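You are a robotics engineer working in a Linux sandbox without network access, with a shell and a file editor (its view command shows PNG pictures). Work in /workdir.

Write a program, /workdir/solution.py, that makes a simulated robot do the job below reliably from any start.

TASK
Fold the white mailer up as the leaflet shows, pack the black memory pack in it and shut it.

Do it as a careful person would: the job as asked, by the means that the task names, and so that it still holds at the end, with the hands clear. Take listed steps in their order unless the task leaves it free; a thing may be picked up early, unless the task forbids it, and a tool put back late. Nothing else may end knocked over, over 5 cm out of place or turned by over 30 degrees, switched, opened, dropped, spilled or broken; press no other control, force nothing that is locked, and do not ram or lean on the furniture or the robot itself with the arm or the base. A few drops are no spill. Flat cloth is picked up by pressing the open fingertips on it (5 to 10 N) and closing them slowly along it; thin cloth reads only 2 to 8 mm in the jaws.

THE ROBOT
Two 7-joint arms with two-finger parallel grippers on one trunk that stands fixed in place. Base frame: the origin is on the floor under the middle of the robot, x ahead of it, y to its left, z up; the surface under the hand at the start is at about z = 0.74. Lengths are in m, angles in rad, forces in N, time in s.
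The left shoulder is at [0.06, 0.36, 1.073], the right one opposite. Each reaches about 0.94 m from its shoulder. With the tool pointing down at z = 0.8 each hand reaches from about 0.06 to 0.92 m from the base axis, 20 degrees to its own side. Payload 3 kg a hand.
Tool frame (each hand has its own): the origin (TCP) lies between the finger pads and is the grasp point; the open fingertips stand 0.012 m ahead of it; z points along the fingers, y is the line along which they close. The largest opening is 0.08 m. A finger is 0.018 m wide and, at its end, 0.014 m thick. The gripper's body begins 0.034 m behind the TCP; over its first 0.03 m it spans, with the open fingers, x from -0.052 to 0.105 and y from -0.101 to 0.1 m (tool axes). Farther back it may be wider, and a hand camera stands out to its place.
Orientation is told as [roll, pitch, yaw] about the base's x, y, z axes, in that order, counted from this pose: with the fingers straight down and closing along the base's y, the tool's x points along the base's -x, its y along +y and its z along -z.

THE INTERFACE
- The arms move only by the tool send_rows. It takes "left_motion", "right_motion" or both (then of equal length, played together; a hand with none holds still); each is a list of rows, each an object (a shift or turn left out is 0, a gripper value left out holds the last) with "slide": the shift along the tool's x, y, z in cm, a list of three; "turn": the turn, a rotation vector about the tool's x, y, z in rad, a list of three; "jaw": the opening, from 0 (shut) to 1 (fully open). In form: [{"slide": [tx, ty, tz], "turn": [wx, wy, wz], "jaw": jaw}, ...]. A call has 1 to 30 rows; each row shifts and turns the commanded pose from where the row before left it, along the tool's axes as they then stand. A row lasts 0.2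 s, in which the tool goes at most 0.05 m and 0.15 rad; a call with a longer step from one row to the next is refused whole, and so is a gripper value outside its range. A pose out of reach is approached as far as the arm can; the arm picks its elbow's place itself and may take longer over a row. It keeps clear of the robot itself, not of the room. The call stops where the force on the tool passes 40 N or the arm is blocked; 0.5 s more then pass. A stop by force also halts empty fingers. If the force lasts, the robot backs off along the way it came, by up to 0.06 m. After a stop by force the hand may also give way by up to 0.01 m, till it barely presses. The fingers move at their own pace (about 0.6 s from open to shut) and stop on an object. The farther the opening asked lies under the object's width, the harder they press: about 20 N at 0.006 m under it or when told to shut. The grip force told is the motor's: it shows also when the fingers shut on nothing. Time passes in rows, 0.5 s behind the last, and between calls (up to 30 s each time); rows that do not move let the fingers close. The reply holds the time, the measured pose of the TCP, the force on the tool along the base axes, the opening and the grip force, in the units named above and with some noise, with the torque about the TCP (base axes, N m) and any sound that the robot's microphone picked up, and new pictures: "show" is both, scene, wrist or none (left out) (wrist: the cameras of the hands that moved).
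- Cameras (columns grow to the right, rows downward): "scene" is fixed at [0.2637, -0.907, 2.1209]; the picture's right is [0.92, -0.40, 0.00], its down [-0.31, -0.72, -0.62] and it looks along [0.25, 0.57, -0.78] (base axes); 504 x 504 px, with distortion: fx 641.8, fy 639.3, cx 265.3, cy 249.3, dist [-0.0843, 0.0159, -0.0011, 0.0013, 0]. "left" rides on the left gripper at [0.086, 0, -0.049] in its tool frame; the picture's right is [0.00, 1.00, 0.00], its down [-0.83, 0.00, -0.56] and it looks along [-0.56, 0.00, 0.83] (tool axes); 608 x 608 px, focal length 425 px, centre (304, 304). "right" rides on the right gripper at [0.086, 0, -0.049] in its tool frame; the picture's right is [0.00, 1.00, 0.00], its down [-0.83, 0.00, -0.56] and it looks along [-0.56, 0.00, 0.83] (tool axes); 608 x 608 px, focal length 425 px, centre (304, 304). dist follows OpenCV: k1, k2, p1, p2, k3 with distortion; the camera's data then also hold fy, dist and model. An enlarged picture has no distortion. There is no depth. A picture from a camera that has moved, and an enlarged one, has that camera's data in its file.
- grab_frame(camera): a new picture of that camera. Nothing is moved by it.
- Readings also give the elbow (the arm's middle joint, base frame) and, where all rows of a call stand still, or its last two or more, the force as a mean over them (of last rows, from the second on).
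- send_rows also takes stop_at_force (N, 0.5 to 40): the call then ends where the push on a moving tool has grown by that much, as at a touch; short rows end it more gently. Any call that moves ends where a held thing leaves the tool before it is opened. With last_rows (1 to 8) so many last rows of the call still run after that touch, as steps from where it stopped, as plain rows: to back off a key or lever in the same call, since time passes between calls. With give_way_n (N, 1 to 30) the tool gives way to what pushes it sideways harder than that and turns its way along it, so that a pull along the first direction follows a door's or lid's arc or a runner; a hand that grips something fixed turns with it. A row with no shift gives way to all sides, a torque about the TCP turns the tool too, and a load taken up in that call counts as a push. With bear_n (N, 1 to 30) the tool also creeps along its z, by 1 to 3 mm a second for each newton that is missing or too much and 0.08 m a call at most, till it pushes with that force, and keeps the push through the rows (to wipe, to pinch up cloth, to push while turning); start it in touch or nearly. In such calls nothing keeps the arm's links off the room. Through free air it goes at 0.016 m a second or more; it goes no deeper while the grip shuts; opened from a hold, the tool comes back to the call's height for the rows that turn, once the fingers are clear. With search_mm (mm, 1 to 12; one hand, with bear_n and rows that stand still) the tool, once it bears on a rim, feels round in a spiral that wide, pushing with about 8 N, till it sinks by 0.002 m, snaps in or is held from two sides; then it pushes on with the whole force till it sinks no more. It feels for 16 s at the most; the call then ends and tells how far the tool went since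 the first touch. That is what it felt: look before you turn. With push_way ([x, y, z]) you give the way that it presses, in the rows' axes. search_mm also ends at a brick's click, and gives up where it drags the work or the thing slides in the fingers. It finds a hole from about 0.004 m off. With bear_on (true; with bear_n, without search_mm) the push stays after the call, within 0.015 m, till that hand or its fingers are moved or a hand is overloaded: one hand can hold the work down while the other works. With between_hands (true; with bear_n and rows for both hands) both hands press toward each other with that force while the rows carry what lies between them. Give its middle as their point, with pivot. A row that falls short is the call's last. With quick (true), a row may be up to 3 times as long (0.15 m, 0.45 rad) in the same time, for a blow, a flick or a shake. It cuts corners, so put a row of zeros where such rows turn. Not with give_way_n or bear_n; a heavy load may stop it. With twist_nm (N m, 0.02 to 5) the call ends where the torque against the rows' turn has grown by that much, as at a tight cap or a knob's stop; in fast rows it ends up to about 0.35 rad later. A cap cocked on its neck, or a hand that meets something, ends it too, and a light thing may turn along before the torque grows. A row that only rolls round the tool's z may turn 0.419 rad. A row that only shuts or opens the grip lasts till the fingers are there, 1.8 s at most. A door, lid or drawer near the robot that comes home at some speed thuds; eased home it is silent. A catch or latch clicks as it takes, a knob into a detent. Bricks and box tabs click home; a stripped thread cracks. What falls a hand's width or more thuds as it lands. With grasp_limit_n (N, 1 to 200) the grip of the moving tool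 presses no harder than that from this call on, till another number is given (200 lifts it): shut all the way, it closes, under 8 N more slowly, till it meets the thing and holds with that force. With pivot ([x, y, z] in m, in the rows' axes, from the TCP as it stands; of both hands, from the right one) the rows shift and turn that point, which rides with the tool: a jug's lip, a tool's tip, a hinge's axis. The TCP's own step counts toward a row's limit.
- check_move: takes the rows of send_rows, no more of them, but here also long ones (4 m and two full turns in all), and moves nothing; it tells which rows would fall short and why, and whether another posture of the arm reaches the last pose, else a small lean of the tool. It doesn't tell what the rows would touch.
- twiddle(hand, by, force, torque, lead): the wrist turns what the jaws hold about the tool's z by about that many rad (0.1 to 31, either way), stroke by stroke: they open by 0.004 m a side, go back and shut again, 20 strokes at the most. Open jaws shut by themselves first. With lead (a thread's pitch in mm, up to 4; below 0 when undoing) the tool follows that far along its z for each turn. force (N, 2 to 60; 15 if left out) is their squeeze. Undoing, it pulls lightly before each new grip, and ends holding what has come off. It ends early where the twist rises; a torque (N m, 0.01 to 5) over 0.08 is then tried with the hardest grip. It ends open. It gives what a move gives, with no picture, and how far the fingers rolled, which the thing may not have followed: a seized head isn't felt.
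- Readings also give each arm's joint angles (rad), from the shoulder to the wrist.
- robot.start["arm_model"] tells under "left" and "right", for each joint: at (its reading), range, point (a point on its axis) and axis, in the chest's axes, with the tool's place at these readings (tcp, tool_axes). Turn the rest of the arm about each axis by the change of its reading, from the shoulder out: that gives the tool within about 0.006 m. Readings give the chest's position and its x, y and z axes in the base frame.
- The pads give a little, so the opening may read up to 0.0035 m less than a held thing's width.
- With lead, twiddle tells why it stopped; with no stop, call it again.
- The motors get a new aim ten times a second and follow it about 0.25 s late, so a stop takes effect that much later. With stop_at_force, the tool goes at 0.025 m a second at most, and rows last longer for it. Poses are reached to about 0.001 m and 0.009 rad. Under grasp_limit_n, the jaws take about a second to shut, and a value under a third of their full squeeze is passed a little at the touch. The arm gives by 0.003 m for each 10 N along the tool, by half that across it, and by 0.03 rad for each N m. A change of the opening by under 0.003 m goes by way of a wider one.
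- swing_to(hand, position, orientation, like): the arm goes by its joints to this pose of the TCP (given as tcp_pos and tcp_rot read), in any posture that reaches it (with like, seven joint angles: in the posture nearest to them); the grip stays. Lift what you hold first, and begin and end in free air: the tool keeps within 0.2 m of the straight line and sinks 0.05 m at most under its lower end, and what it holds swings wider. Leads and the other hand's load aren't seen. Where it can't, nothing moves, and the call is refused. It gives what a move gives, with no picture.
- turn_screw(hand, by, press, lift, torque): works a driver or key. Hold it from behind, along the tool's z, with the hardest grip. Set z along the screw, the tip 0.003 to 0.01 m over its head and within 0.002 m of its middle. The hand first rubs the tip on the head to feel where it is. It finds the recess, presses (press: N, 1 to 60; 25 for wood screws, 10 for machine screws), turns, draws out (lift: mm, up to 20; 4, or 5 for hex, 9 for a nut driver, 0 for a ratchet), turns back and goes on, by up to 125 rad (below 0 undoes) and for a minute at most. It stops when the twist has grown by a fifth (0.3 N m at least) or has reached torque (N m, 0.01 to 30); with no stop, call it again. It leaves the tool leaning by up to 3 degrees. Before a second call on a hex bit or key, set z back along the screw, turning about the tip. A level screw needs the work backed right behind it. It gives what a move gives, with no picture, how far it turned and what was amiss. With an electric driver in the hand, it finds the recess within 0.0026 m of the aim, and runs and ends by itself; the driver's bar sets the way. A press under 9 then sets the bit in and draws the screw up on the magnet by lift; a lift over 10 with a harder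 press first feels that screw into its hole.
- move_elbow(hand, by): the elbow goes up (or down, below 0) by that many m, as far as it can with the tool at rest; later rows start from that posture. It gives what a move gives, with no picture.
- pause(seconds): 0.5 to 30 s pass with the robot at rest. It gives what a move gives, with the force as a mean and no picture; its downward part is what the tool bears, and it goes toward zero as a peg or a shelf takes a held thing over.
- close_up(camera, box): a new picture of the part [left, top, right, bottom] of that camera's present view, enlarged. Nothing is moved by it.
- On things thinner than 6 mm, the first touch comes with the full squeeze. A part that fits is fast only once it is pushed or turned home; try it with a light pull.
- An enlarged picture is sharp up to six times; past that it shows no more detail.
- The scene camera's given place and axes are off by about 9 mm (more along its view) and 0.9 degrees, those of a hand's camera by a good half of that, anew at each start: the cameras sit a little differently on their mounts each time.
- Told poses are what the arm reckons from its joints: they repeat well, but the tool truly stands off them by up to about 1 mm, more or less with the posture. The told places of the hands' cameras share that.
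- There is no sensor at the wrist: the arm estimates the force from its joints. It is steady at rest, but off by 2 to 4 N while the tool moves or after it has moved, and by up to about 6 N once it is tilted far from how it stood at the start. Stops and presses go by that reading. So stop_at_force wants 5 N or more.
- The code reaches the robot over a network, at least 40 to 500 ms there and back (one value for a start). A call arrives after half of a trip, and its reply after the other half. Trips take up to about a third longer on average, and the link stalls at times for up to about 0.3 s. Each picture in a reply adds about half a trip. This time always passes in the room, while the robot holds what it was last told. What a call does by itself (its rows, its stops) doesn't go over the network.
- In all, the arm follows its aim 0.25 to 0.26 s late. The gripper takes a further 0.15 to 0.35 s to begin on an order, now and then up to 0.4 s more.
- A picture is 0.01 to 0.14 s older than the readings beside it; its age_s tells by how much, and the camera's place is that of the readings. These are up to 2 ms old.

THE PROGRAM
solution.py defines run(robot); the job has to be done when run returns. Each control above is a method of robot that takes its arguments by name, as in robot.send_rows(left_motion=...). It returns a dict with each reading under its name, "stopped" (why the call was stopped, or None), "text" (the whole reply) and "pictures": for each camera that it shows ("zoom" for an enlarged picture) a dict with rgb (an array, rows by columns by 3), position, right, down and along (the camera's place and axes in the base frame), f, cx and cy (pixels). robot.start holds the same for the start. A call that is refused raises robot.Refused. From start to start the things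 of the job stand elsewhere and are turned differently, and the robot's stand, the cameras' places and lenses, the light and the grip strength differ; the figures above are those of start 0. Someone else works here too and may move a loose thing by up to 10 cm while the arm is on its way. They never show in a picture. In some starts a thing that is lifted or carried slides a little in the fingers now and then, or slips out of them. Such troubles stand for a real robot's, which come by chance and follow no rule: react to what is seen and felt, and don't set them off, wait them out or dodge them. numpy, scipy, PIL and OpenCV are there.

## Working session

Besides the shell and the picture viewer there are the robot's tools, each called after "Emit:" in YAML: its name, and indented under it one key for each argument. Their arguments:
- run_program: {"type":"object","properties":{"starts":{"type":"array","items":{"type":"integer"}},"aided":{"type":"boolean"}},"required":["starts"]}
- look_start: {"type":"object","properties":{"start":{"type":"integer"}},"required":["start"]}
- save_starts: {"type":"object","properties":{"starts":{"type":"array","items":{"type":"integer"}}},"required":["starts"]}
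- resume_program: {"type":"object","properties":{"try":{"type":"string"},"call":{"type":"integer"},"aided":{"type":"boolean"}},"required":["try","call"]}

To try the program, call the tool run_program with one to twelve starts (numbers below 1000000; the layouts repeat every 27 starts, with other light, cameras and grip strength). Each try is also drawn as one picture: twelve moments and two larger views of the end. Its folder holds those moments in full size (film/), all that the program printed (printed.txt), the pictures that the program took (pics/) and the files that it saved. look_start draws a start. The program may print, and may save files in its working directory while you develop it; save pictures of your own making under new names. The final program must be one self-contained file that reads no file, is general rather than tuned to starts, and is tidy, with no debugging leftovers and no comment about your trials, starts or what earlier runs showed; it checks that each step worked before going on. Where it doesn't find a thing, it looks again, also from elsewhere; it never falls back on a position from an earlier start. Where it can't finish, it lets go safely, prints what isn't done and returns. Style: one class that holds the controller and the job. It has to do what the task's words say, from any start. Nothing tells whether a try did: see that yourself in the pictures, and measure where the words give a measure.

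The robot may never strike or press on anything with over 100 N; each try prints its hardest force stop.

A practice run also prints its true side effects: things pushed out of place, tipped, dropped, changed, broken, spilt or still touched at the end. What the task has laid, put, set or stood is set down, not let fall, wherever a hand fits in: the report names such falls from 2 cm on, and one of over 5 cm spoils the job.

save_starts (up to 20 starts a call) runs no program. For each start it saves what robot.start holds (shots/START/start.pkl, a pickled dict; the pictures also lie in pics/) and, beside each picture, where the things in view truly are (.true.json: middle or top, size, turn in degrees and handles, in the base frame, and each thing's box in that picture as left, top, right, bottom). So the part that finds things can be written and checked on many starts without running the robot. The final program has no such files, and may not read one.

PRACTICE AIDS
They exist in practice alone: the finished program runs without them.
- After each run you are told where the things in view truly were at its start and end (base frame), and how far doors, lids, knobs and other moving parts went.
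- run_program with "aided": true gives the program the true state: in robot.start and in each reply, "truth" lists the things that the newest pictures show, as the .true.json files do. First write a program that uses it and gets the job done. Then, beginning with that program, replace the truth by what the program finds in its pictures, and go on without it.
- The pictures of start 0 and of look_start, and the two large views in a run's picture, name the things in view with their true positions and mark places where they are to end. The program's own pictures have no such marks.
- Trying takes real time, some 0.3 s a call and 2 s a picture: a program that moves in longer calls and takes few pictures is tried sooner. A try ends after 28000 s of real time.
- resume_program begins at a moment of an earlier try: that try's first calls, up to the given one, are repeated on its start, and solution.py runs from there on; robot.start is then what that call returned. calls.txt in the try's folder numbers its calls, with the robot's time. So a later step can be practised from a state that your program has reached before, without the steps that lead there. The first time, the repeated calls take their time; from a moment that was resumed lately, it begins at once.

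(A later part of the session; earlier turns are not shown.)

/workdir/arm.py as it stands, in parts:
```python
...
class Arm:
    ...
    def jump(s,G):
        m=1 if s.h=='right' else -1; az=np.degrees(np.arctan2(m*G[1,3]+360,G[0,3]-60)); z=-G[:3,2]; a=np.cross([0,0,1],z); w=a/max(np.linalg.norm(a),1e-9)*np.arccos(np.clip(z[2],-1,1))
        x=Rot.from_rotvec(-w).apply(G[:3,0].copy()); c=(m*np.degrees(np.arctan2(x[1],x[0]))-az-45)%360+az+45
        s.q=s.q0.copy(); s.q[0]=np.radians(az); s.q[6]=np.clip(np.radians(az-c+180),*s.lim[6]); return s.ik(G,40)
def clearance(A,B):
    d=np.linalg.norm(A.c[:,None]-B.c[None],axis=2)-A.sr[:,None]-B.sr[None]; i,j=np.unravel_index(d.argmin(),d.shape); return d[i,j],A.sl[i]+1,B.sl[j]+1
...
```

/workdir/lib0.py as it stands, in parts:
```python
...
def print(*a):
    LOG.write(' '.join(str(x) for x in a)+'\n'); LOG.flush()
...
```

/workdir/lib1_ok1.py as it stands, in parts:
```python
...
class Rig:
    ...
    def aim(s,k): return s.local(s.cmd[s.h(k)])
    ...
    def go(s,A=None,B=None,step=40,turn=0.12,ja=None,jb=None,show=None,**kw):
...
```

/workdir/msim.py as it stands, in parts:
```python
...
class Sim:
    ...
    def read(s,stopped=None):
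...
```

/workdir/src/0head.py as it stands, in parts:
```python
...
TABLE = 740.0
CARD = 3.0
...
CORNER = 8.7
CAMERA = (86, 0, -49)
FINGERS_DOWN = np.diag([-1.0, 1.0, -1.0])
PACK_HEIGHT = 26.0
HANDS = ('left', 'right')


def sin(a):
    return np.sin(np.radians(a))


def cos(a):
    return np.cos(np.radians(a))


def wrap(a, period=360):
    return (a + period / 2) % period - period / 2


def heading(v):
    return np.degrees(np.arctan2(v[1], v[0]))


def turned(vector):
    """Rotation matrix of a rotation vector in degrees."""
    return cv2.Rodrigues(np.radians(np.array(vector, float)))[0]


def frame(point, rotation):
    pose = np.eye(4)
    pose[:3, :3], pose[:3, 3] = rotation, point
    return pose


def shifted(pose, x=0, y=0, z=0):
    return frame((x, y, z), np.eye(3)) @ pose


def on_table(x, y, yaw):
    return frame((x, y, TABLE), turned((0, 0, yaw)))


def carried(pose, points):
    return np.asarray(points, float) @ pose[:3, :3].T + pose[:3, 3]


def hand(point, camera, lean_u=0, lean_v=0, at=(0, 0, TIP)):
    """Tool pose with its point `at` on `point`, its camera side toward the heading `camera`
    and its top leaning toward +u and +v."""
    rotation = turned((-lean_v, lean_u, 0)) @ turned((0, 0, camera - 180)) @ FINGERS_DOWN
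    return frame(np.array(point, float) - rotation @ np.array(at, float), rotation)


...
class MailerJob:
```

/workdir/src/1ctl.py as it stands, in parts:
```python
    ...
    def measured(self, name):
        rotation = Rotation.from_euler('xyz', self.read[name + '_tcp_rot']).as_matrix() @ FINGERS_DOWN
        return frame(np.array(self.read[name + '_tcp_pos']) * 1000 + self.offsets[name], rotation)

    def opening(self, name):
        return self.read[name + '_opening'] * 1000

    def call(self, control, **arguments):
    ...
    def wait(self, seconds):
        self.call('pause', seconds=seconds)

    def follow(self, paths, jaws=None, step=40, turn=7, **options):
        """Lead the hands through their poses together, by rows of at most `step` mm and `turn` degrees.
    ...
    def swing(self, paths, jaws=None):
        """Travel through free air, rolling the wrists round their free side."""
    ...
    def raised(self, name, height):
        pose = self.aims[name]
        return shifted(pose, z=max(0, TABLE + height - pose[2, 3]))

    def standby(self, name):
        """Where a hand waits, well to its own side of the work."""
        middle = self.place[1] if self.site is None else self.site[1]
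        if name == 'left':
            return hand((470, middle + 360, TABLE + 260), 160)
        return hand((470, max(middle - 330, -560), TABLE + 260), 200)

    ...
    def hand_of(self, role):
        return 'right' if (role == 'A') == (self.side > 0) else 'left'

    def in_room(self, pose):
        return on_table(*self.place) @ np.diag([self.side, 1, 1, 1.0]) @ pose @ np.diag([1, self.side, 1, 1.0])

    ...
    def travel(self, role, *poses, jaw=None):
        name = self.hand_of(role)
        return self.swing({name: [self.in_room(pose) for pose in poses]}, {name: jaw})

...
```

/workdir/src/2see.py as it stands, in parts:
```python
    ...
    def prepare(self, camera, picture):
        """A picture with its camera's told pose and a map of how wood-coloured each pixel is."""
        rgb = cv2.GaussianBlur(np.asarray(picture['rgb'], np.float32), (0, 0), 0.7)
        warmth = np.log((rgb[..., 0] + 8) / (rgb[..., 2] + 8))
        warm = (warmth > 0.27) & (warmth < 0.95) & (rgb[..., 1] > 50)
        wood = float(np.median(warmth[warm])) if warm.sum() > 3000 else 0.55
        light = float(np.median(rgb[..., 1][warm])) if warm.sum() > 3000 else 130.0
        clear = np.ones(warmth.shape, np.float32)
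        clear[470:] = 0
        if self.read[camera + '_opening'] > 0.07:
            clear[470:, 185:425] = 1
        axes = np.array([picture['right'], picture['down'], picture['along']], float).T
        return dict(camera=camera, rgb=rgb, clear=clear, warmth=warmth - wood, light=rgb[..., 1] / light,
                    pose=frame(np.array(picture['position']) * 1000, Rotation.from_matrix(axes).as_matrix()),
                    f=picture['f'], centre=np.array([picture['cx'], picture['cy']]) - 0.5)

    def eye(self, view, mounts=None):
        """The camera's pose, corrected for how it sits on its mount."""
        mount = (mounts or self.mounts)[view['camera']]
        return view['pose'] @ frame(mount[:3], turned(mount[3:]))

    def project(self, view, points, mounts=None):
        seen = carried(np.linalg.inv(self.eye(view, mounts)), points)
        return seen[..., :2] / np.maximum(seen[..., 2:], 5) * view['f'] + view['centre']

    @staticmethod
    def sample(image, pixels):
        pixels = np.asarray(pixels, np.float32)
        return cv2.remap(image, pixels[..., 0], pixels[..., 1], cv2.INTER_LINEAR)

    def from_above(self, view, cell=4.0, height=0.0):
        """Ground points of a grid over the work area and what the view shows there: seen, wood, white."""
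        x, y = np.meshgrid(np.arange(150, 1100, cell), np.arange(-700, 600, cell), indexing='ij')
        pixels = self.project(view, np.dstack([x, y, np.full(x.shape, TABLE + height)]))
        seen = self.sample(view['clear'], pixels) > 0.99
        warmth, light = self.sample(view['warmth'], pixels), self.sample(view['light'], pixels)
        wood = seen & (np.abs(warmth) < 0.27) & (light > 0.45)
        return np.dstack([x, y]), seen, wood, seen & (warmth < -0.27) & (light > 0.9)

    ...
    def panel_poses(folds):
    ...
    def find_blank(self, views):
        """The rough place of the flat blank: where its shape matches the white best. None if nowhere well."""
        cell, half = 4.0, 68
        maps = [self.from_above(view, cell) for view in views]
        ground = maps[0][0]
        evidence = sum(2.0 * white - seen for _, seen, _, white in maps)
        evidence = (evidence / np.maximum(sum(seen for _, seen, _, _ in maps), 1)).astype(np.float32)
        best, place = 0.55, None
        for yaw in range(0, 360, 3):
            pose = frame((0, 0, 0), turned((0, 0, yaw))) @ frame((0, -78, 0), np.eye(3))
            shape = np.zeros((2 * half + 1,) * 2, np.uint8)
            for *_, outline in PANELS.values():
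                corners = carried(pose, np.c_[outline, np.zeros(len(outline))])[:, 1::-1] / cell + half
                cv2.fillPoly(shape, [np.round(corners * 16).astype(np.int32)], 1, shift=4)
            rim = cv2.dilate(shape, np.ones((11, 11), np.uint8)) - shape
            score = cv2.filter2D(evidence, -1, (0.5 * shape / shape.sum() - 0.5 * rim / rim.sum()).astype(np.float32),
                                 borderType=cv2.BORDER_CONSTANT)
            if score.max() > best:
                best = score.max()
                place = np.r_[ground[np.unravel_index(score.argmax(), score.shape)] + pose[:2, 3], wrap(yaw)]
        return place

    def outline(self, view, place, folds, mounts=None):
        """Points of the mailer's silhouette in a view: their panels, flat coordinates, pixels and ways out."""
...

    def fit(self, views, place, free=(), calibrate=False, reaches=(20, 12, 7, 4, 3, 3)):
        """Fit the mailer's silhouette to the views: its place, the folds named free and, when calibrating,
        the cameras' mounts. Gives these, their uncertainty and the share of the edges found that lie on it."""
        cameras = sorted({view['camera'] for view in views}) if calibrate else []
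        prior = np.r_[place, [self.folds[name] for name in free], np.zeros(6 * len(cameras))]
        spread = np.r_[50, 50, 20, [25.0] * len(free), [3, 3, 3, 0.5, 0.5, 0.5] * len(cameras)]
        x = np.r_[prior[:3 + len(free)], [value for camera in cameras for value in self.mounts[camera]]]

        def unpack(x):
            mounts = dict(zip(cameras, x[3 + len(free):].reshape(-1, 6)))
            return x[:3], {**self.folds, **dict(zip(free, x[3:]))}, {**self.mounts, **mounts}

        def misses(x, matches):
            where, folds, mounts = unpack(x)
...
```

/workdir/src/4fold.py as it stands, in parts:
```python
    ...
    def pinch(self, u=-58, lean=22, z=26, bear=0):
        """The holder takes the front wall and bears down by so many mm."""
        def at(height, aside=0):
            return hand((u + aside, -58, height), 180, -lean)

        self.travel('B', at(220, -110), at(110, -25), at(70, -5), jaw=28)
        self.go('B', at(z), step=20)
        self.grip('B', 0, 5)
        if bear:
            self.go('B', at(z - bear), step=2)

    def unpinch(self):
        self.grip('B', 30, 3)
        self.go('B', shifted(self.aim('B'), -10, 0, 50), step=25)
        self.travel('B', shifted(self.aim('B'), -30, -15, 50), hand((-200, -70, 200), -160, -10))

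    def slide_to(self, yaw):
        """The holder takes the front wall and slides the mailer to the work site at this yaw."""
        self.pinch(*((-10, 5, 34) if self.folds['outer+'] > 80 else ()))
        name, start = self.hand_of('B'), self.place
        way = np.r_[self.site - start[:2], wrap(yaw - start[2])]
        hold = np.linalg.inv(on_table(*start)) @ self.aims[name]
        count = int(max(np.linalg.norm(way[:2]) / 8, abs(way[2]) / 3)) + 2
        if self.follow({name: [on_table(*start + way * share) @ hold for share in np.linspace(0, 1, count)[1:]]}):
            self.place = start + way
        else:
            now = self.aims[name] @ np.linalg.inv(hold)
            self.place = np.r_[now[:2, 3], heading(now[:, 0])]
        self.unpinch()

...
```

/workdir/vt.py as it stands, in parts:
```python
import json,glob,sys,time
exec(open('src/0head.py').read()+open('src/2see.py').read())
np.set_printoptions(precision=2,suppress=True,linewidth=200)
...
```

View /workdir/v/a.png

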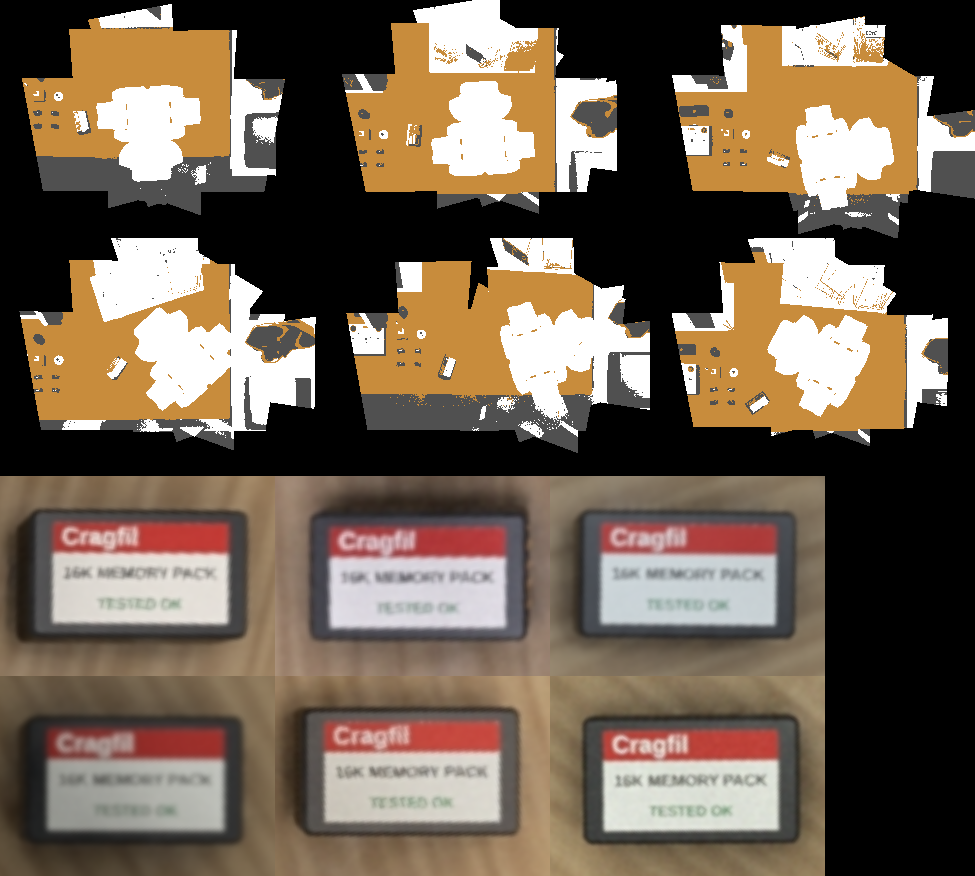

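```bash
cd /workdir/src; python3 - <<'E'
s=open('2see.py').read()
s=s.replace('''        axes = np.array([picture['right'], picture['down'], picture['along']], float).T
        return dict(camera=camera, rgb=rgb, clear=clear, warmth=warmth - wood, light=rgb[..., 1] / light,
                    pose=frame(np.array(picture['position']) * 1000, Rotation.from_matrix(axes).as_matrix()),
                    f=picture['f'], centre=np.array([picture['cx'], picture['cy']]) - 0.5)
''','''        axes = np.array([picture['right'], picture['down'], picture['along']], float).T
        return dict(camera=camera, rgb=rgb / light, clear=clear, warmth=warmth - wood, light=rgb[..., 1] / light,
                    pose=frame(np.array(picture['position']) * 1000, Rotation.from_matrix(axes).as_matrix()),
                    f=picture['f'], centre=np.array([picture['cx'], picture['cy']]) - 0.5)

    def look(self, *names):
        self.wait(0.5)
        return [self.prepare(name, self.call('grab_frame', camera=name)['pictures'][name]) for name in names]

    @staticmethod
    def viewpoint(target, azimuth, tilt, distance):
        """The tool pose whose camera looks at the target from this heading and tilt from the vertical."""
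        way = np.array((sin(tilt) * cos(azimuth), sin(tilt) * sin(azimuth), cos(tilt)))
        lean = tilt - 34
        return hand(target + distance * way, azimuth, lean * cos(azimuth), lean * sin(azimuth), at=CAMERA)
''')
s=s.replace("return view['pose'] @ frame(mount[:3], turned(mount[3:]))","return shifted(view['pose'], *self.offsets[view['camera']]) @ frame(mount[:3], turned(mount[3:]))")
s=s.replace("[3, 3, 3, 0.5, 0.5, 0.5]","[3, 3, 6, 0.5, 0.5, 0.5]")
s=s.replace("""    def from_above(self, view, cell=4.0, height=0.0):""","""    def from_above(self, view):""").replace("np.arange(150, 1100, cell), np.arange(-700, 600, cell)","np.arange(150, 1100, CELL), np.arange(-700, 600, CELL)").replace("TABLE + height)]))\n        seen","TABLE)]))\n        seen")
s=s.replace("""        cell, half = 4.0, 68
        maps = [self.from_above(view, cell) for view in views]""","""        half = 68
        maps = [self.from_above(view) for view in views]""").replace("[:, 1::-1] / cell + half","[:, 1::-1] / CELL + half")
s=s.replace('''    def fit(self, views, place, free=(), calibrate=False, reaches=(20, 12, 7, 4, 3, 3)):
        """Fit the mailer's silhouette to the views: its place, the folds named free and, when calibrating,
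        the cameras' mounts. Gives these, their uncertainty and the share of the edges found that lie on it."""
''','''    def fit(self, views, place, folds=None, free=(), calibrate=False, reaches=(20, 12, 7, 4, 3, 3)):
        """Fit the mailer's silhouette to the views: its place, the folds named free and, when calibrating,
        the cameras' mounts. Gives these, their uncertainty and the share of the silhouette that is seen."""
        given = {**self.folds, **(folds or {})}
''').replace("[self.folds[name] for name in free]","[given[name] for name in free]").replace("{**self.folds, **dict(zip(free, x[3:]))}","{**given, **dict(zip(free, x[3:]))}")
s+='''
    def search(self, views, folds):
        """The rough place of the partly folded mailer, when it isn't where it was."""
        folds = {**self.folds, **folds}
        shifts = np.array([(x, y, 0) for x in range(-140, 141, 10) for y in range(-140, 141, 10)], float)
        best, place = -1.0, self.place
        for turn in range(-48, 49, 6):
            start, score = self.place + (0, 0, turn), np.zeros(len(shifts))
            poses = {name: on_table(*start) @ pose for name, pose in self.panel_poses(folds).items()}
            for view in views:
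                names, flat, _, out = (part[::3] for part in self.outline(view, start, folds))
                if len(names):
                    points = np.array([carried(poses[name], point) for name, point in zip(names, flat)])
                    pixels = self.project(view, points + shifts[:, None])
                    inner, outer = (self.sample(view['warmth'], pixels + k * out) for k in (-9, 9))
                    score += ((inner < -0.3) & (np.abs(outer) < 0.27) & (self.sample(view['light'], pixels) > 0.5)).mean(axis=1)
            if score.max() > best:
                best, place = score.max(), start + shifts[score.argmax()]
        return place

    def find_pack(self, views, floor=0.0):
        """Middle and heading of the pack, by its label: a bright island with a red stripe. None if unseen."""
        x, y = np.meshgrid(np.arange(250.0, 950), np.arange(-450.0, 520), indexing='ij')
        for view in views:
            pixels = self.project(view, np.dstack([x, y, np.full(x.shape, TABLE + floor + PACK_HEIGHT)]))
            rgb = self.sample(view['rgb'], pixels)
            red = rgb[..., 0] > 1.9 * rgb[..., 1] + 0.1
            for level in (0.8, 0.65, 0.95):
                count, labels, stats, _ = cv2.connectedComponentsWithStats((rgb.max(axis=2) > level).astype(np.uint8), connectivity=4)
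                for label in np.nonzero((stats[:, cv2.CC_STAT_AREA] > 2000) & (stats[:, cv2.CC_STAT_AREA] < 3400))[0]:
                    cells = np.argwhere(labels == label)
                    middle, size, angle = cv2.minAreaRect(cells.astype(np.float32))
                    if abs(max(size) - 70.5) < 6 and abs(min(size) - 40.5) < 5 and 0.1 < red[tuple(cells.T)].mean() < 0.45:
                        return np.array([middle[0] + x[0, 0], middle[1] + y[0, 0], angle + 90 * (size[0] < size[1])])
        return None
'''
open('2see.py','w').write(s)
s=open('0head.py').read().replace("PACK_HEIGHT = 26.0","PACK_HEIGHT = 26.0\nCELL = 4.0"); open('0head.py','w').write(s)
E
cat > 3place.py <<'E'

    # ------------------------------------------------------------------ finding things

    def overview(self):
        """Views of the near and the far half of the table from both hands."""
        self.swing({name: [self.raised(name, 260)] for name in HANDS}, dict.fromkeys(HANDS, 80))
        views = []
        for x, tilt in ((520, 8), (740, 28)):
            self.swing({name: [self.viewpoint((x, y, TABLE), 180, tilt, 450)] for name, y in zip(HANDS, (150, -230))})
            views += self.look(*HANDS)
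        return views

    def calibrate(self):
        """Find from views all round the flat blank where it lies and how each camera sits on its hand.
        What the left arm then tells differently from the right one is kept as its offset."""
        middle = carried(on_table(*self.place), (0, 78, 0))
        results = {}
        for name, other, stations, target in (
                ('right', 'left', ((190, 30), (270, 22), (350, 5)), middle),
                ('left', 'right', ((150, 22), (90, 30), (20, 5)), (min(middle[0], 590), max(middle[1], -190), TABLE))):
            views = []
            self.swing({other: [self.raised(other, 260), self.standby(other)]}, {other: 80})
            for azimuth, tilt in stations:
                self.swing({name: [self.raised(name, 260), self.viewpoint(target, azimuth, tilt, 370)]}, {name: 80})
                views += self.look(name)
            results[name] = result = self.fit(views, self.place, calibrate=True, reaches=(24, 16, 10, 6, 4, 3, 3))
            self.mounts = result['mounts']
            if min(self.fit([view], result['place'], reaches=(3,))['share'] for view in views) < 0.25:
                return False
        self.place = results['right']['place']
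        offset = np.r_[(self.place - results['left']['place'])[:2], 0]
        if np.linalg.norm(offset) > 6:
            return False
        self.offsets['left'] += offset
        self.aims['left'] = shifted(self.aims['left'], *offset)
        return True

    def survey(self):
        """Find the flat blank and choose where to work on it."""
        for _ in range(4):
            views = self.overview()
            place = self.find_blank(views)
            if place is not None:
                self.place = self.fit(views, place)['place']
                if self.calibrate():
                    if self.site is None:
                        self.choose_site(views)
                    return
        raise RuntimeError('the flat mailer was not found')

    def choose_site(self, views):
        """The work site: clear of the table's right end and of what stands at the back, with the bottom
        panel well on the table."""
        maps = [self.from_above(view) for view in views]
        x, y = np.moveaxis(maps[0][0], 2, 0)
        wood = cv2.morphologyEx(np.any([m[2] for m in maps], axis=0).astype(np.uint8), cv2.MORPH_OPEN, np.ones((3, 3)))
        count, labels, stats, _ = cv2.connectedComponentsWithStats(wood)
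        table = np.isin(labels, [label for label in range(1, count) if stats[label, cv2.CC_STAT_AREA] > 800])
        self.table_edge = x[table.sum(axis=1) > 20, 0].min()
        middle = y[0, table.sum(axis=0) > 15].min() + 255
        white = np.any([m[3] for m in maps], axis=0) & (wood == 0)
        count, labels, stats, _ = cv2.connectedComponentsWithStats(
            cv2.morphologyEx(white.astype(np.uint8), cv2.MORPH_OPEN, np.ones((3, 3))))
        standing = np.isin(labels, [label for label in range(1, count) if stats[label, cv2.CC_STAT_AREA] > 300])
        u, v, _ = np.moveaxis(carried(np.linalg.inv(on_table(*self.place)), np.dstack([x, y, x * 0])), 2, 0)
        standing &= ~((np.abs(u) < 220) & (np.abs(v - 78) < 200) & ((np.abs(u) < 155) | (np.abs(v) < 70)))
        standing &= (x > self.table_edge + 350) & (np.abs(y - middle - 10) < 240)
        room = (x - np.where(y < middle - 140, 305, 265))[standing].min(initial=1000)
        self.site = np.array([max(min(560, room), self.table_edge + 125), middle])

    def inspect(self, states=({},), free=()):
        """Look at the mailer from both sides; take its place and the likeliest of these states of its folds."""
        for azimuth, tilt in ((105, 38), (135, 38), (80, 45)):
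            target = (*self.place[:2], TABLE + 40)
            self.swing({name: [self.raised(name, 250), self.viewpoint(target, sign * azimuth, tilt, 380)]
                        for name, sign in zip(HANDS, (1, -1))}, dict.fromkeys(HANDS, 80))
            views = self.look(*HANDS)
            for lost in (False, True):
                results = [self.fit(views, self.search(views, folds) if lost else self.place, folds, free) for folds in states]
                best = max(results, key=lambda result: result['share'])
                if best['share'] > 0.4:
                    self.place, self.folds = best['place'], best['folds']
                    return views
        raise RuntimeError('the mailer was lost from sight')

    def confirm_place(self, *roles):
        """A last look from the hovering hands: has the mailer been moved meanwhile?"""
        result = self.fit(self.look(*map(self.hand_of, roles)), self.place, reaches=(12, 8, 6))
        if result['share'] < 0.15 or np.linalg.norm((result['place'] - self.place)[:2]) > 6:
            raise RuntimeError('the mailer is not where it was')

    def locate_pack(self):
        for x, y, azimuth in ((560, 280, 160), (460, 250, 180), (700, 220, 180), (560, 120, 110), (560, 400, 180)):
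            self.swing({'right': [self.raised('right', 250), self.standby('right')]})
            target = (max(x, self.table_edge + 100), self.site[1] + y, TABLE)
            self.swing({'left': [self.raised('left', 250), self.viewpoint(target, azimuth, 12, 380)]}, {'left': 80})
            pack = self.find_pack(self.look('left'))
            if pack is not None:
                return pack
        raise RuntimeError('the memory pack was not found')

    # ------------------------------------------------------------------ the pack

    def holds_pack(self):
        return 46 < self.opening('left') < 57

    def pick_pack(self, pack):
        """The left hand takes the pack across its width, toward the end on the camera's side."""
        def over(height):
            camera = wrap(pack[2] - 165, 180) + 165
            return hand((pack[0] + 14 * cos(camera), pack[1] + 14 * sin(camera), TABLE + height), camera)

        for _ in range(4):
            self.swing({'left': [self.raised('left', 170), over(170), over(75)]}, {'left': 80})
            seen = self.find_pack(self.look('left'))
            if seen is None:
                seen = self.locate_pack()
            moved, pack = np.linalg.norm((seen - pack)[:2]) > 12 or abs(wrap(seen[2] - pack[2], 180)) > 12, seen
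            if not moved:
                self.swing({'left': [over(45)]}, {'left': 70})
                if self.follow({'left': [over(13)]}, step=5, stop_at_force=9):
                    self.follow({'left': [over(13)] * 5}, {'left': 0})
                    if self.holds_pack():
                        return
                self.follow({'left': [self.aims['left']] * 3 + [self.raised('left', 60)]}, {'left': 76}, step=20)
        raise RuntimeError('the memory pack could not be picked up')

    def set_pack_down(self, pose):
        """Lower the pack till it stands, with the tool near this pose, and let go."""
        self.follow({'left': [shifted(pose, z=8)]}, step=20)
        self.follow({'left': [shifted(pose, z=-8)]}, step=2, stop_at_force=6)
        self.follow({'left': [self.aims['left']] * 4}, {'left': 68})
        self.follow({'left': [shifted(self.aims['left'], z=60)]}, step=25)

    def park_pack(self):
        """Set the pack aside if it lies where the mailer and the hands need room."""
        spot = self.site + (70, 330)
        for _ in range(4):
            pack = self.locate_pack()
            if pack[1] - max(26, 44 * abs(sin(pack[2])) + 26 * abs(cos(pack[2]))) > spot[1] - 36:
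                return
            self.pick_pack(pack)
            down = hand((spot[0] - 14, spot[1], TABLE + 13), 180)
            if self.swing({'left': [self.raised('left', 42), shifted(down, z=17)]}) and self.holds_pack():
                self.set_pack_down(down)
        raise RuntimeError('the memory pack could not be set aside')

    def put_pack_in(self):
        def over(height, v=-10):
            return hand((0, v, height), -90)

        self.pick_pack(self.locate_pack())
        name = self.hand_of('A')
        if (self.swing({name: [self.raised(name, 90)]})
                and self.travel('A', shifted(over(80), 170, -25), over(80, -25), over(76)) and self.holds_pack()):
            self.set_pack_down(self.in_room(over(13 + CARD)))
            self.go('A', over(130, -30), step=25)

    # ------------------------------------------------------------------ turning the flat blank

    def cage_plan(self, turn):
        """The pair of inside corners by which the hands can turn the blank farthest, side by side."""
        options = []
        for pair in CORNER_PAIRS:
            line = wrap(self.place[2] + heading(np.subtract(pair[0], pair[1])) - 90, 180)
            if abs(line) < 52:
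                part = np.clip(line + turn, -52, 52) - line
                options.append((abs(turn - part) + 0.1 * max(abs(line), abs(line + part)), pair, part))
        return min(options)[1:]

    def turn_blank(self, yaw):
        """Cage the blank between two shut fingertips and slide it toward the work site and this yaw."""
        turn = wrap(yaw - self.place[2])
        pair, part = self.cage_plan(turn)
        left_first = carried(on_table(*self.place), (*np.subtract(*pair), 0))[1] > self.place[1]
        corners = dict(zip(HANDS, pair if left_first else pair[::-1]))
        quarters = {name: round(wrap(camera - self.place[2] - part / 2) / 90) for name, camera in zip(HANDS, (165, 195))}

        def fingers(places, gap, z):
            paths = {}
            for name, (u, v) in corners.items():
                half = np.add((11.5, CORNER) if quarters[name] % 2 else (CORNER, 11.5), gap)
                pose = hand((u + np.sign(u) * half[0], v + np.sign(v) * half[1], z), 90 * quarters[name])
                paths[name] = [on_table(*place) @ pose for place in places]
            return paths

        def about(middle, angle):
            return np.r_[middle - 78 * np.array((-sin(angle), cos(angle))), angle]

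        start, pivot = self.place, self.site + (0, 0)
        middle = carried(on_table(*start), (0, 78, 0))[:2]
        places = [about(middle + (pivot - middle) * min(1, 2.5 * share), start[2] + part * share) for share in np.linspace(0, 1, 25)]
        if abs(turn - part) < 1:
            goal = np.r_[self.site, start[2] + part]
            end = carried(on_table(*goal), (0, 78, 0))[:2]
            places = [about(middle + (end - middle) * min(1, 1.6 * share), start[2] + part * share) for share in np.linspace(0, 1, 25)]
        self.swing({name: [self.raised(name, 200), shifted(path[0], z=170), path[0]]
                    for name, path in fingers([start], 9, 60).items()}, dict.fromkeys(HANDS, 80))
        self.confirm_place('A', 'B')
        self.follow(fingers([start] * 4, 9, 12), dict.fromkeys(HANDS, 0), step=15)
        self.follow(fingers([start], 9, 0.8), step=4)
        self.follow(fingers([start], 0.7, 0.8), step=3)
        self.follow(fingers(places, 0.7, 0.8), step=9, turn=3)
        self.place = places[-1]
        self.follow(fingers(places[-1:], 5, 2), step=3)
        self.follow(fingers(places[-1:], 5, 60), step=25)

    def lay_out(self, yaw):
        """Bring the flat blank to the work site, with the lid to the right."""
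        for attempt in range(7):
            if np.linalg.norm(self.place[:2] - self.site) < 20 and abs(wrap(self.place[2] - yaw)) < 6:
                if attempt and not self.calibrate():
                    self.survey()
                    continue
                return
            try:
                self.turn_blank(yaw)
                self.inspect()
            except RuntimeError as trouble:
                print(f'Turning the blank: {trouble}.')
                self.let_go()
                self.survey()
        raise RuntimeError('the flat mailer could not be brought to the work site')
E
cat > 5job.py <<'E'

    # ------------------------------------------------------------------ the job

    def let_go(self):
        """Open the hands and draw them back and up, gently."""
        for name in HANDS:
            self.aims[name] = self.measured(name)
            if self.aims[name][2, 3] < TABLE + 230:
                try:
                    if name == 'left' and self.holds_pack() and self.read['left_finger_force'] > 5:
                        self.follow({name: [shifted(self.aims[name], z=TABLE + 20 - self.aims[name][2, 3])]},
                                    step=4, stop_at_force=6)
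                    self.follow({name: [self.aims[name]] * 3}, {name: min(80, self.opening(name) + 24)})
                    back = shifted(self.aims[name], *-55 * self.aims[name][:3, 2])
                    self.follow({name: [back]}, step=5, stop_at_force=25)
                    self.follow({name: [shifted(self.aims[name], 0, 60 if name == 'left' else -60, 40)]}, step=15)
                    self.swing({name: [self.raised(name, 250), self.standby(name)]}, {name: 80})
                except RuntimeError as trouble:
                    print(f'Drawing the {name} hand back: {trouble}.')

    def achieve(self, what, side, action, done, states=(), free=()):
        """Do a step, look at the result and repeat the step if it did not work."""
        for _ in range(3):
            self.side, self.clicks, before = side, 0, dict(self.folds)
            try:
                action()
            except RuntimeError as trouble:
                print(f'{what}: {trouble}.')
                self.let_go()
            if done(self.inspect([{}, *states] + [before] * (before != self.folds), free)):
                return
        raise RuntimeError(f'{what} did not work')

    def bring_to(self, yaw):
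        def there(_):
            return np.linalg.norm(self.place[:2] - self.site) < 25 and abs(wrap(self.place[2] - yaw)) < 5

        if not there(None):
            self.achieve('Turning the mailer', 1, lambda: self.slide_to(yaw), there)

    def pack_is_in(self, views):
        self.swing({'right': [self.standby('right')]})
        self.swing({'left': [self.viewpoint((*self.place[:2], TABLE), 180, 12, 340)]})
        pack = self.find_pack(self.look('left'), CARD)
        return pack is not None and np.linalg.norm(pack[:2] - self.place[:2]) < 45

    def work(self):
        self.survey()
        self.park_pack()
        self.lay_out(YAW_FRONT)
        self.achieve('Raising the front wall', -1, self.raise_front_wall,
                     lambda _: self.folds['front'] > 72, [{'front': 45}], ['front'])
        self.bring_to(YAW_BACK)
        self.achieve('Raising the back wall', 1, self.raise_back_wall,
                     lambda _: self.folds['back'] > 72, [{'back': 45}], ['front', 'back', 'lid', 'tuck'])
        self.bring_to(YAW_SIDES)
        for side, mark in ((1, '+'), (-1, '-')):
            ears = ['front ear' + mark, 'back ear' + mark]
            self.achieve('Folding the ears in', side, self.fold_ears,
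                         lambda _: min(self.folds[ear] for ear in ears) > 60,
                         [{ear: 0} for ear in ears], ['front', 'back', *ears])
        for side, mark in ((-1, '-'), (1, '+')):
            wall = ['outer' + mark, 'top' + mark, 'inner' + mark]
            self.achieve('Building a side wall', side, self.build_side_wall,
                         lambda _: self.folds[wall[0]] > 82 and self.folds[wall[1]] > 60,
                         [dict(zip(wall, angles)) for angles in ((42, 0, 0), (50, 50, 45))], ['front', 'back', wall[0]])
        self.achieve('Putting the pack in', -1, self.put_pack_in, self.pack_is_in)
        for side, wing in ((1, 'wing+'), (-1, 'wing-')):
            self.achieve('Folding a wing in', side, self.fold_wing, lambda _: self.folds[wing] > 75,
                         [{wing: 50}], ['lid', 'tuck', wing])
        self.bring_to(YAW_LID)
        self.achieve('Shutting the lid', -1, self.close_up, lambda _: self.folds['lid'] > 85,
                     [{'lid': 55, 'tuck': 55}], ['lid'])

    def run(self):
        try:
            self.work()
            print('The mailer is folded, packed and shut.')
        except RuntimeError as trouble:
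            print(f'The job is not done: {trouble}.')
        self.let_go()


def run(robot):
    MailerJob(robot).run()
E
python3 - <<'E'
s=open('0head.py').read().replace("HANDS = ('left', 'right')","""HANDS = ('left', 'right')
YAW_FRONT, YAW_BACK, YAW_SIDES, YAW_LID = -165, -135, -90, -180
CORNER_PAIRS = (((146.3, 54), (-146.3, -54)), ((146.3, -54), (-146.3, 54)),
                ((146.3, -54), (-82.5, 213)), ((-146.3, -54), (82.5, 213)))"""); open('0head.py','w').write(s)
E
cd ..; cat > kin.py <<'E'
"""kinematics-only dry run: reach and arm clearance per step"""
import glob,sys,arm
exec(''.join(open(f).read() for f in sorted(glob.glob('src/*.py'))))
class Fake:
    class Refused(Exception): pass
    def __init__(s):
        s.P={'left':hand((550,200,1000),180),'right':hand((500,-250,1000),180)}; s.A={h:arm.Arm(h) for h in HANDS}; s.j=dict.fromkeys(HANDS,.08); s.t=0
        for h in HANDS: s.A[h].jump(s.P[h])
        s.start=s.rd(); s.reset()
    def reset(s): s.worst=[999,None,0,None,999,None]
    def rd(s):
        d=dict(text='',stopped=None,left_finger_force=0)
        for h in HANDS: d.update({h+'_tcp_pos':s.P[h][:3,3]/1000,h+'_tcp_rot':Rotation.from_matrix(s.P[h][:3,:3]@FINGERS_DOWN).as_euler('xyz'),h+'_opening':s.j[h],h+'_force':[0,0,15*(s.P[h][2,3]<760)]})
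        return d
    def pause(s,seconds): s.t+=seconds; return s.rd()
    def send_rows(s,left_motion=None,right_motion=None,**k):
        M=dict(left=left_motion,right=right_motion); s.t+=.7; line=[f.f_lineno for f in stack() if f.f_code.co_name not in('go','travel','follow','swing','call','send_rows','stack','grip','press')][0]
        for i in range(len(left_motion or right_motion)):
            s.t+=.2
            for h,m in M.items():
                if m:
                    assert np.linalg.norm(m[i]['slide'])<=5 and np.linalg.norm(m[i]['turn'])<=.15
                    s.P[h]=s.P[h]@frame(np.array(m[i]['slide'])*10,turned(np.degrees(m[i]['turn']))); s.j[h]=m[i].get('jaw',s.j[h]/.08)*.08
                    e=s.A[h].ik(s.P[h],6)
                    if e>s.worst[2]: s.worst[2:4]=round(e),(h[0],line,[n+1 for n in range(7) if min(abs(s.A[h].q[n]-s.A[h].lim[n]))<0.01])
                    x=(s.A[h].c[:,0]-s.A[h].sr)[s.A[h].sl>=5].min()
                    if x<s.worst[4]: s.worst[4:]=round(x),(h[0],line)
            c=arm.clearance(*s.A.values())
            if c[0]<s.worst[0]: s.worst[:2]=round(c[0]),(int(c[1]),int(c[2]),line)
        return s.rd()
def stack():
    f=sys._getframe()
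    while f: yield f; f=f.f_back
class K(MailerJob):
    def look(s,*n): return []
    def confirm_place(s,*r): pass
    def fit(s,v,place,*a,**k): return dict(place=s.place,folds=s.folds,share=1,mounts=s.mounts)
    def find_pack(s,*a): return s.pack
    def holds_pack(s): return True
    def do(s,name,side,f,*a):
        s.side=side; s.robot.reset(); f(*a); s.inspect(); w=s.robot.worst
        print(' %s%s'%(name,''.join(' [%s %s %s]'%x for x,bad in((('clear',*w[:2]),w[0]<40),(('IK',*w[2:4]),w[2]>3),(('x',*w[4:]),w[4]<230)) if bad)),end='')
def chain(site,yf=YAW_FRONT,yb=YAW_BACK,short=False):
    j=K(Fake()); j.site=np.array(site,float); j.place=np.r_[j.site,yf]; j.table_edge=350; j.pack=np.r_[j.site+(70,330),0]; print(site,yf,yb,end=':'); j.inspect()
    j.do('B',-1,j.raise_front_wall); j.do('s',1,j.slide_to,yb); j.do('A',1,j.raise_back_wall)
    if not short:
        j.do('s',1,j.slide_to,-90); j.do('C',1,j.fold_ears); j.do('C',-1,j.fold_ears); j.do('D',-1,j.build_side_wall); j.do('D',1,j.build_side_wall); j.do('F',-1,j.put_pack_in); j.do('f',1,j.pack_is_in,None)
        j.do('E',1,j.fold_wing); j.do('E',-1,j.fold_wing); j.do('s',1,j.slide_to,-180); j.do('G',-1,j.close_up)
    print(' t=%.0f'%j.robot.t)
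if __name__=='__main__': exec(sys.argv[1])
E
cat src/*.py > /tmp/all.py; (timeout 550 python3 kin.py "for s in((560,-195),(490,-195),(600,-195)): chain(s)" > /tmp/k1 2>&1 &  timeout 550 python3 kin.py "for s in((490,-45),(600,-45),(520,-145)): chain(s)" > /tmp/k2 2>&1; wait); cat /tmp/k1 /tmp/k2
```

```text
(560, -195) -165 -135: B [clear 8 (7, 7, 761)] s [IK 137 ('l', 701, [])] A s C C D [clear 26 (7, 7, 853)] D [clear 26 (7, 7, 853)] F f [IK 451 ('l', 544, [2, 4])] E [clear 5 (6, 7, 889)] [IK 546 ('l', 544, [2, 4])] E [clear -36 (7, 7, 892)] [IK 526 ('l', 544, [2, 4])] s [IK 515 ('l', 701, [2, 4])] G [clear 23 (7, 7, 941)] t=580
(490, -195) -165 -135: B [clear 6 (6, 5, 761)] s A [x 219 ('r', 544)] s C C D [clear 26 (7, 7, 853)] D [clear 26 (7, 7, 853)] F f E E s [IK 520 ('l', 544, [2, 4])] G [clear -37 (7, 7, 920)] [IK 710 ('l', 923, [2, 4])] t=580
(600, -195) -165 -135: B [clear 8 (7, 7, 761)] s [IK 89 ('l', 701, [])] A [IK 504 ('l', 544, [2, 4])] s [IK 480 ('l', 544, [2, 4])] C [clear -28 (5, 5, 816)] [IK 552 ('l', 701, [2, 4])] C [clear 9 (5, 5, 808)] [IK 513 ('l', 808, [2, 4])] D [clear 33 (5, 5, 855)] [IK 484 ('l', 832, [2, 4])] D [clear -33 (6, 7, 853)] [IK 488 ('l', 544, [2, 4])] F [IK 484 ('l', 565, [2, 4])] f [IK 403 ('l', 1004, [2, 4])] E E s [IK 443 ('l', 544, [2, 4])] G [clear -34 (7, 7, 924)] [IK 571 ('l', 924, [2, 4])] t=580
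(490, -45) -165 -135: B [clear 8 (7, 7, 761)] s A [clear 39 (5, 7, 788)] [IK 7 ('r', 793, [4])] [x 211 ('r', 544)] s C [clear -6 (5, 5, 816)] C [clear -32 (5, 5, 816)] [IK 169 ('l', 544, [5, 6, 7])] D [clear 26 (7, 7, 853)] [IK 156 ('l', 832, [6, 7])] D [clear 24 (5, 5, 852)] F f E E s G [clear 23 (7, 7, 941)] t=580
(600, -45) -165 -135: B [clear 8 (7, 7, 761)] s [IK 19 ('l', 701, [])] A s C [clear 39 (5, 5, 814)] C D [clear 26 (7, 7, 853)] D [clear 26 (7, 7, 853)] F f E E s [IK 492 ('l', 544, [2, 4])] G [clear -68 (7, 6, 923)] [IK 554 ('l', 920, [2, 4])] t=580
(520, -145) -165 -135: B [clear 8 (7, 7, 761)] s A s C C [clear -24 (6, 5, 816)] [IK 232 ('l', 544, [6])] D [clear -9 (7, 7, 857)] [IK 232 ('l', 544, [6])] D [clear 18 (6, 5, 852)] [IK 232 ('l', 544, [5, 6])] F [clear -22 (7, 7, 544)] [IK 1332 ('l', 544, [1, 4, 5, 6, 7])] [x -772 ('l', 544)] f [IK 1383 ('l', 544, [1, 4, 6, 7])] [x -775 ('l', 1004)] E [IK 1446 ('l', 705, [1, 4, 6, 7])] [x -635 ('l', 544)] E [IK 1499 ('l', 885, [1, 4, 6, 7])] [x -635 ('l', 544)] s [IK 1554 ('l', 710, [1, 4, 6])] [x -635 ('l', 544)] G [clear 1 (7, 7, 937)] [IK 1479 ('l', 937, [3, 4, 5, 6, 7])] [x -764 ('l', 937)] t=580
```

```bash
cd /workdir; python3 - <<'E'
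s=open('src/4fold.py').read()
s=s.replace("self.travel('B', at(220, -110), at(110, -25), at(70, -5), jaw=28)","self.travel('B', shifted(at(200, -25), y=-30), at(110, -25), at(70, -5), jaw=28)")
s=s.replace("self.travel('B', shifted(self.aim('B'), -30, -15, 50), hand((-200, -70, 200), -160, -10))","self.travel('B', shifted(self.aim('B'), -15, -25, 60))")
s=s.replace("self.pinch(*((-10, 5, 34) if self.folds['outer+'] > 80 else ()))","self.pinch(-10, 5, 34)")
s=s.replace("""    def slide_to(self, yaw):
        \"\"\"The holder takes the front wall and slides the mailer to the work site at this yaw.\"\"\"""","""    def slide_to(self, goal):
        \"\"\"The holder takes the front wall and slides the mailer to a new place.\"\"\"""").replace("way = np.r_[self.site - start[:2], wrap(yaw - start[2])]","way = np.r_[goal[:2] - start[:2], wrap(goal[2] - start[2])]")
open('src/4fold.py','w').write(s)
s=open('kin.py').read()
s=s.replace("def reset(s): s.worst=[999,None,0,None,999,None]","def reset(s):\n        s.bad={}\n        for h in HANDS: s.A[h].jump(s.P[h])")
s=s.replace("""                    if e>s.worst[2]: s.worst[2:4]=round(e),(h[0],line,[n+1 for n in range(7) if min(abs(s.A[h].q[n]-s.A[h].lim[n]))<0.01])
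""","""                    if e>3:
                        e=s.A[h].jump(s.P[h])
                        if e>3: s.bad['IK %s %s %s'%(h[0],line,[n+1 for n in range(7) if min(abs(s.A[h].q[n]-s.A[h].lim[n]))<0.01])]=1
                    r=np.linalg.norm(s.A[h].c[s.A[h].sl==5][0]-s.A[h].p[1])
                    if r>700: k='far %s %s'%(h[0],line); s.bad[k]=max(s.bad.get(k,0),round(r))
""").replace("""                    if x<s.worst[4]: s.worst[4:]=round(x),(h[0],line)
""","""                    if x<230: k='x %s %s'%(h[0],line); s.bad[k]=min(s.bad.get(k,999),round(x))
""").replace("if c[0]<s.worst[0]: s.worst[:2]=round(c[0]),(int(c[1]),int(c[2]),line)","if c[0]<(5 if c[1]==c[2]==7 else 35): k='%d-%d %s'%(c[1],c[2],line); s.bad[k]=min(s.bad.get(k,999),round(c[0]))")
s=s.replace("; w=s.robot.worst\n","\n").replace("""print(' %s%s'%(name,''.join(' [%s %s %s]'%x for x,bad in((('clear',*w[:2]),w[0]<40),(('IK',*w[2:4]),w[2]>3),(('x',*w[4:]),w[4]<230)) if bad)),end='')""","print(' %s%s'%(name,s.robot.bad or ''),end='')")
s=s.replace("[f.f_lineno for f in stack()","['%s:%d'%(f.f_code.co_name[:9],f.f_lineno) for f in stack()")
s=s.replace("j.slide_to,yb","j.slide_to,np.r_[site,yb]").replace("j.slide_to,-90","j.slide_to,np.r_[site,-90]").replace("j.slide_to,-180","j.slide_to,np.r_[site,-180]")
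open('kin.py','w').write(s)
E
cat src/*.py > /tmp/all.py; (timeout 550 python3 kin.py "for s in((555,-195),(510,-195),(520,-145)): chain(s)" > /tmp/k1 2>&1 &  timeout 550 python3 kin.py "for s in((500,-45),(530,-45),(560,-45)): chain(s)" > /tmp/k2 2>&1; wait); cat /tmp/k1 /tmp/k2
```

```text
(555, -195) -165 -135: B{'6-5 raise_fro:750': 34, '6-5 raise_fro:751': 27, '6-5 raise_fro:752': 24, '6-5 raise_fro:753': 16, '6-5 raise_fro:754': 17, '6-5 raise_fro:761': 20} s A s C C D D F f{'far l pack_is_i:1004': 719, 'far l inspect:544': 719} E E s G t=574
(510, -195) -165 -135: B{'6-5 raise_fro:748': 34, '6-5 raise_fro:749': 30, '6-5 raise_fro:750': 29, '6-5 raise_fro:751': 22, '6-5 raise_fro:752': 21, '6-5 raise_fro:753': 14, '6-5 raise_fro:754': 14, '6-5 raise_fro:761': 7} s A s C C D D F f E E s G t=574
(520, -145) -165 -135: B{'6-5 raise_fro:750': 34, '6-5 raise_fro:751': 27, '6-5 raise_fro:752': 25, '6-5 raise_fro:753': 17, '6-5 raise_fro:754': 17, '6-5 raise_fro:761': 20} s A s C C{'5-5 fold_ears:814': 8} D D F f E E s G t=574
(500, -45) -165 -135: B{'6-5 raise_fro:752': 32, '6-5 raise_fro:753': 23, '6-5 raise_fro:754': 25} s A{'x r raise_bac:793': 222, 'x r inspect:544': 221} s C{'5-6 fold_ears:816': 22, '5-5 fold_ears:816': -4, '5-5 fold_ears:818': 13} C{'5-5 fold_ears:814': 0, '5-5 fold_ears:816': -29, '5-5 fold_ears:818': -16} D D{'5-5 roll_inne:852': 27, '5-5 roll_inne:853': 28} F f E E s G t=574
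(530, -45) -165 -135: B{'6-5 raise_fro:753': 27, '6-5 raise_fro:754': 29} s A s C{'5-5 fold_ears:816': -3, '5-5 fold_ears:818': 18} C{'5-5 fold_ears:814': 5, '5-5 fold_ears:816': -13, '5-5 fold_ears:818': -6} D D F f E E s G t=574
(560, -45) -165 -135: B{'6-5 raise_fro:753': 31, '6-5 raise_fro:754': 33} s A s C{'5-5 fold_ears:816': 12} C{'5-5 fold_ears:814': 14, '5-5 fold_ears:816': 14, '6-5 fold_ears:816': -4, '6-5 fold_ears:818': 10, '5-5 fold_ears:818': 20} D D F f E E s G t=574
```

```bash
cd /workdir; (timeout 550 python3 kin.py "
for y in(-178,-190,-150): chain((530,-195),y,-135,True)" > /tmp/k1 2>&1 &  timeout 550 python3 kin.py "
for y in(-178,-190,-150): chain((510,-45),y,-135,True)" > /tmp/k2 2>&1; wait); cat /tmp/k1 /tmp/k2; sed -n '753p;761p;814p;816p' /tmp/all.py
```

```text
(530, -195) -178 -135: B{'6-5 raise_fro:749': 34, '6-5 raise_fro:750': 33, '6-5 raise_fro:751': 26, '6-5 raise_fro:752': 24, '6-5 raise_fro:753': 16, '6-5 raise_fro:754': 17, '6-5 raise_fro:761': 19} s A t=125
(530, -195) -190 -135: B{'6-5 raise_fro:749': 35, '6-5 raise_fro:750': 34, '6-5 raise_fro:751': 26, '6-5 raise_fro:752': 24, '6-5 raise_fro:753': 16, '6-5 raise_fro:754': 17, '5-5 raise_fro:755': 22, '6-5 raise_fro:761': 19} s A t=126
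(530, -195) -150 -135: B{'6-5 raise_fro:748': 33, '6-5 raise_fro:749': 29, '6-5 raise_fro:750': 28, '6-5 raise_fro:751': 21, '6-5 raise_fro:752': 20, '6-5 raise_fro:753': 14, '6-5 raise_fro:754': 14, '7-5 raise_fro:755': 27, '6-5 raise_fro:761': 7} s A t=124
(510, -45) -178 -135: B{'6-5 raise_fro:753': 27, '6-5 raise_fro:754': 29, '5-5 raise_fro:755': 5, '5-5 raise_fro:756': 30, '5-5 raise_fro:758': 16, '5-5 raise_fro:761': 35} s A t=125
(510, -45) -190 -135: B{'5-5 raise_fro:749': 34, '5-5 raise_fro:750': 32, '5-5 raise_fro:751': 24, '5-5 raise_fro:752': 27, '6-5 raise_fro:753': 27, '6-5 raise_fro:754': 29, '5-5 raise_fro:754': 24, '5-5 raise_fro:755': -9, '5-5 raise_fro:756': 20, '5-5 raise_fro:758': -6, '5-5 raise_fro:761': -7} s A t=126
(510, -45) -150 -135: B{'6-5 raise_fro:751': 33, '6-5 raise_fro:752': 29, '6-5 raise_fro:753': 20, '6-5 raise_fro:754': 22} s A t=124
        self.go('A', *[both(-103.5 - 0.2 * k, 9, -111 + 1.4 * k, 2) for k in range(1, 7)])
        self.go('A', *[arc(angle, 12, -2) for angle in np.linspace(overfold, 85, 8)],
        self.go('A', finger(130, 70, 0), finger(132, 56, 0), finger(131, 46, -10), finger(128, 39, -35),
        self.go('A', *[on_ear('back', angle) for angle in np.linspace(100, overfold, 5)], step=10)
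```

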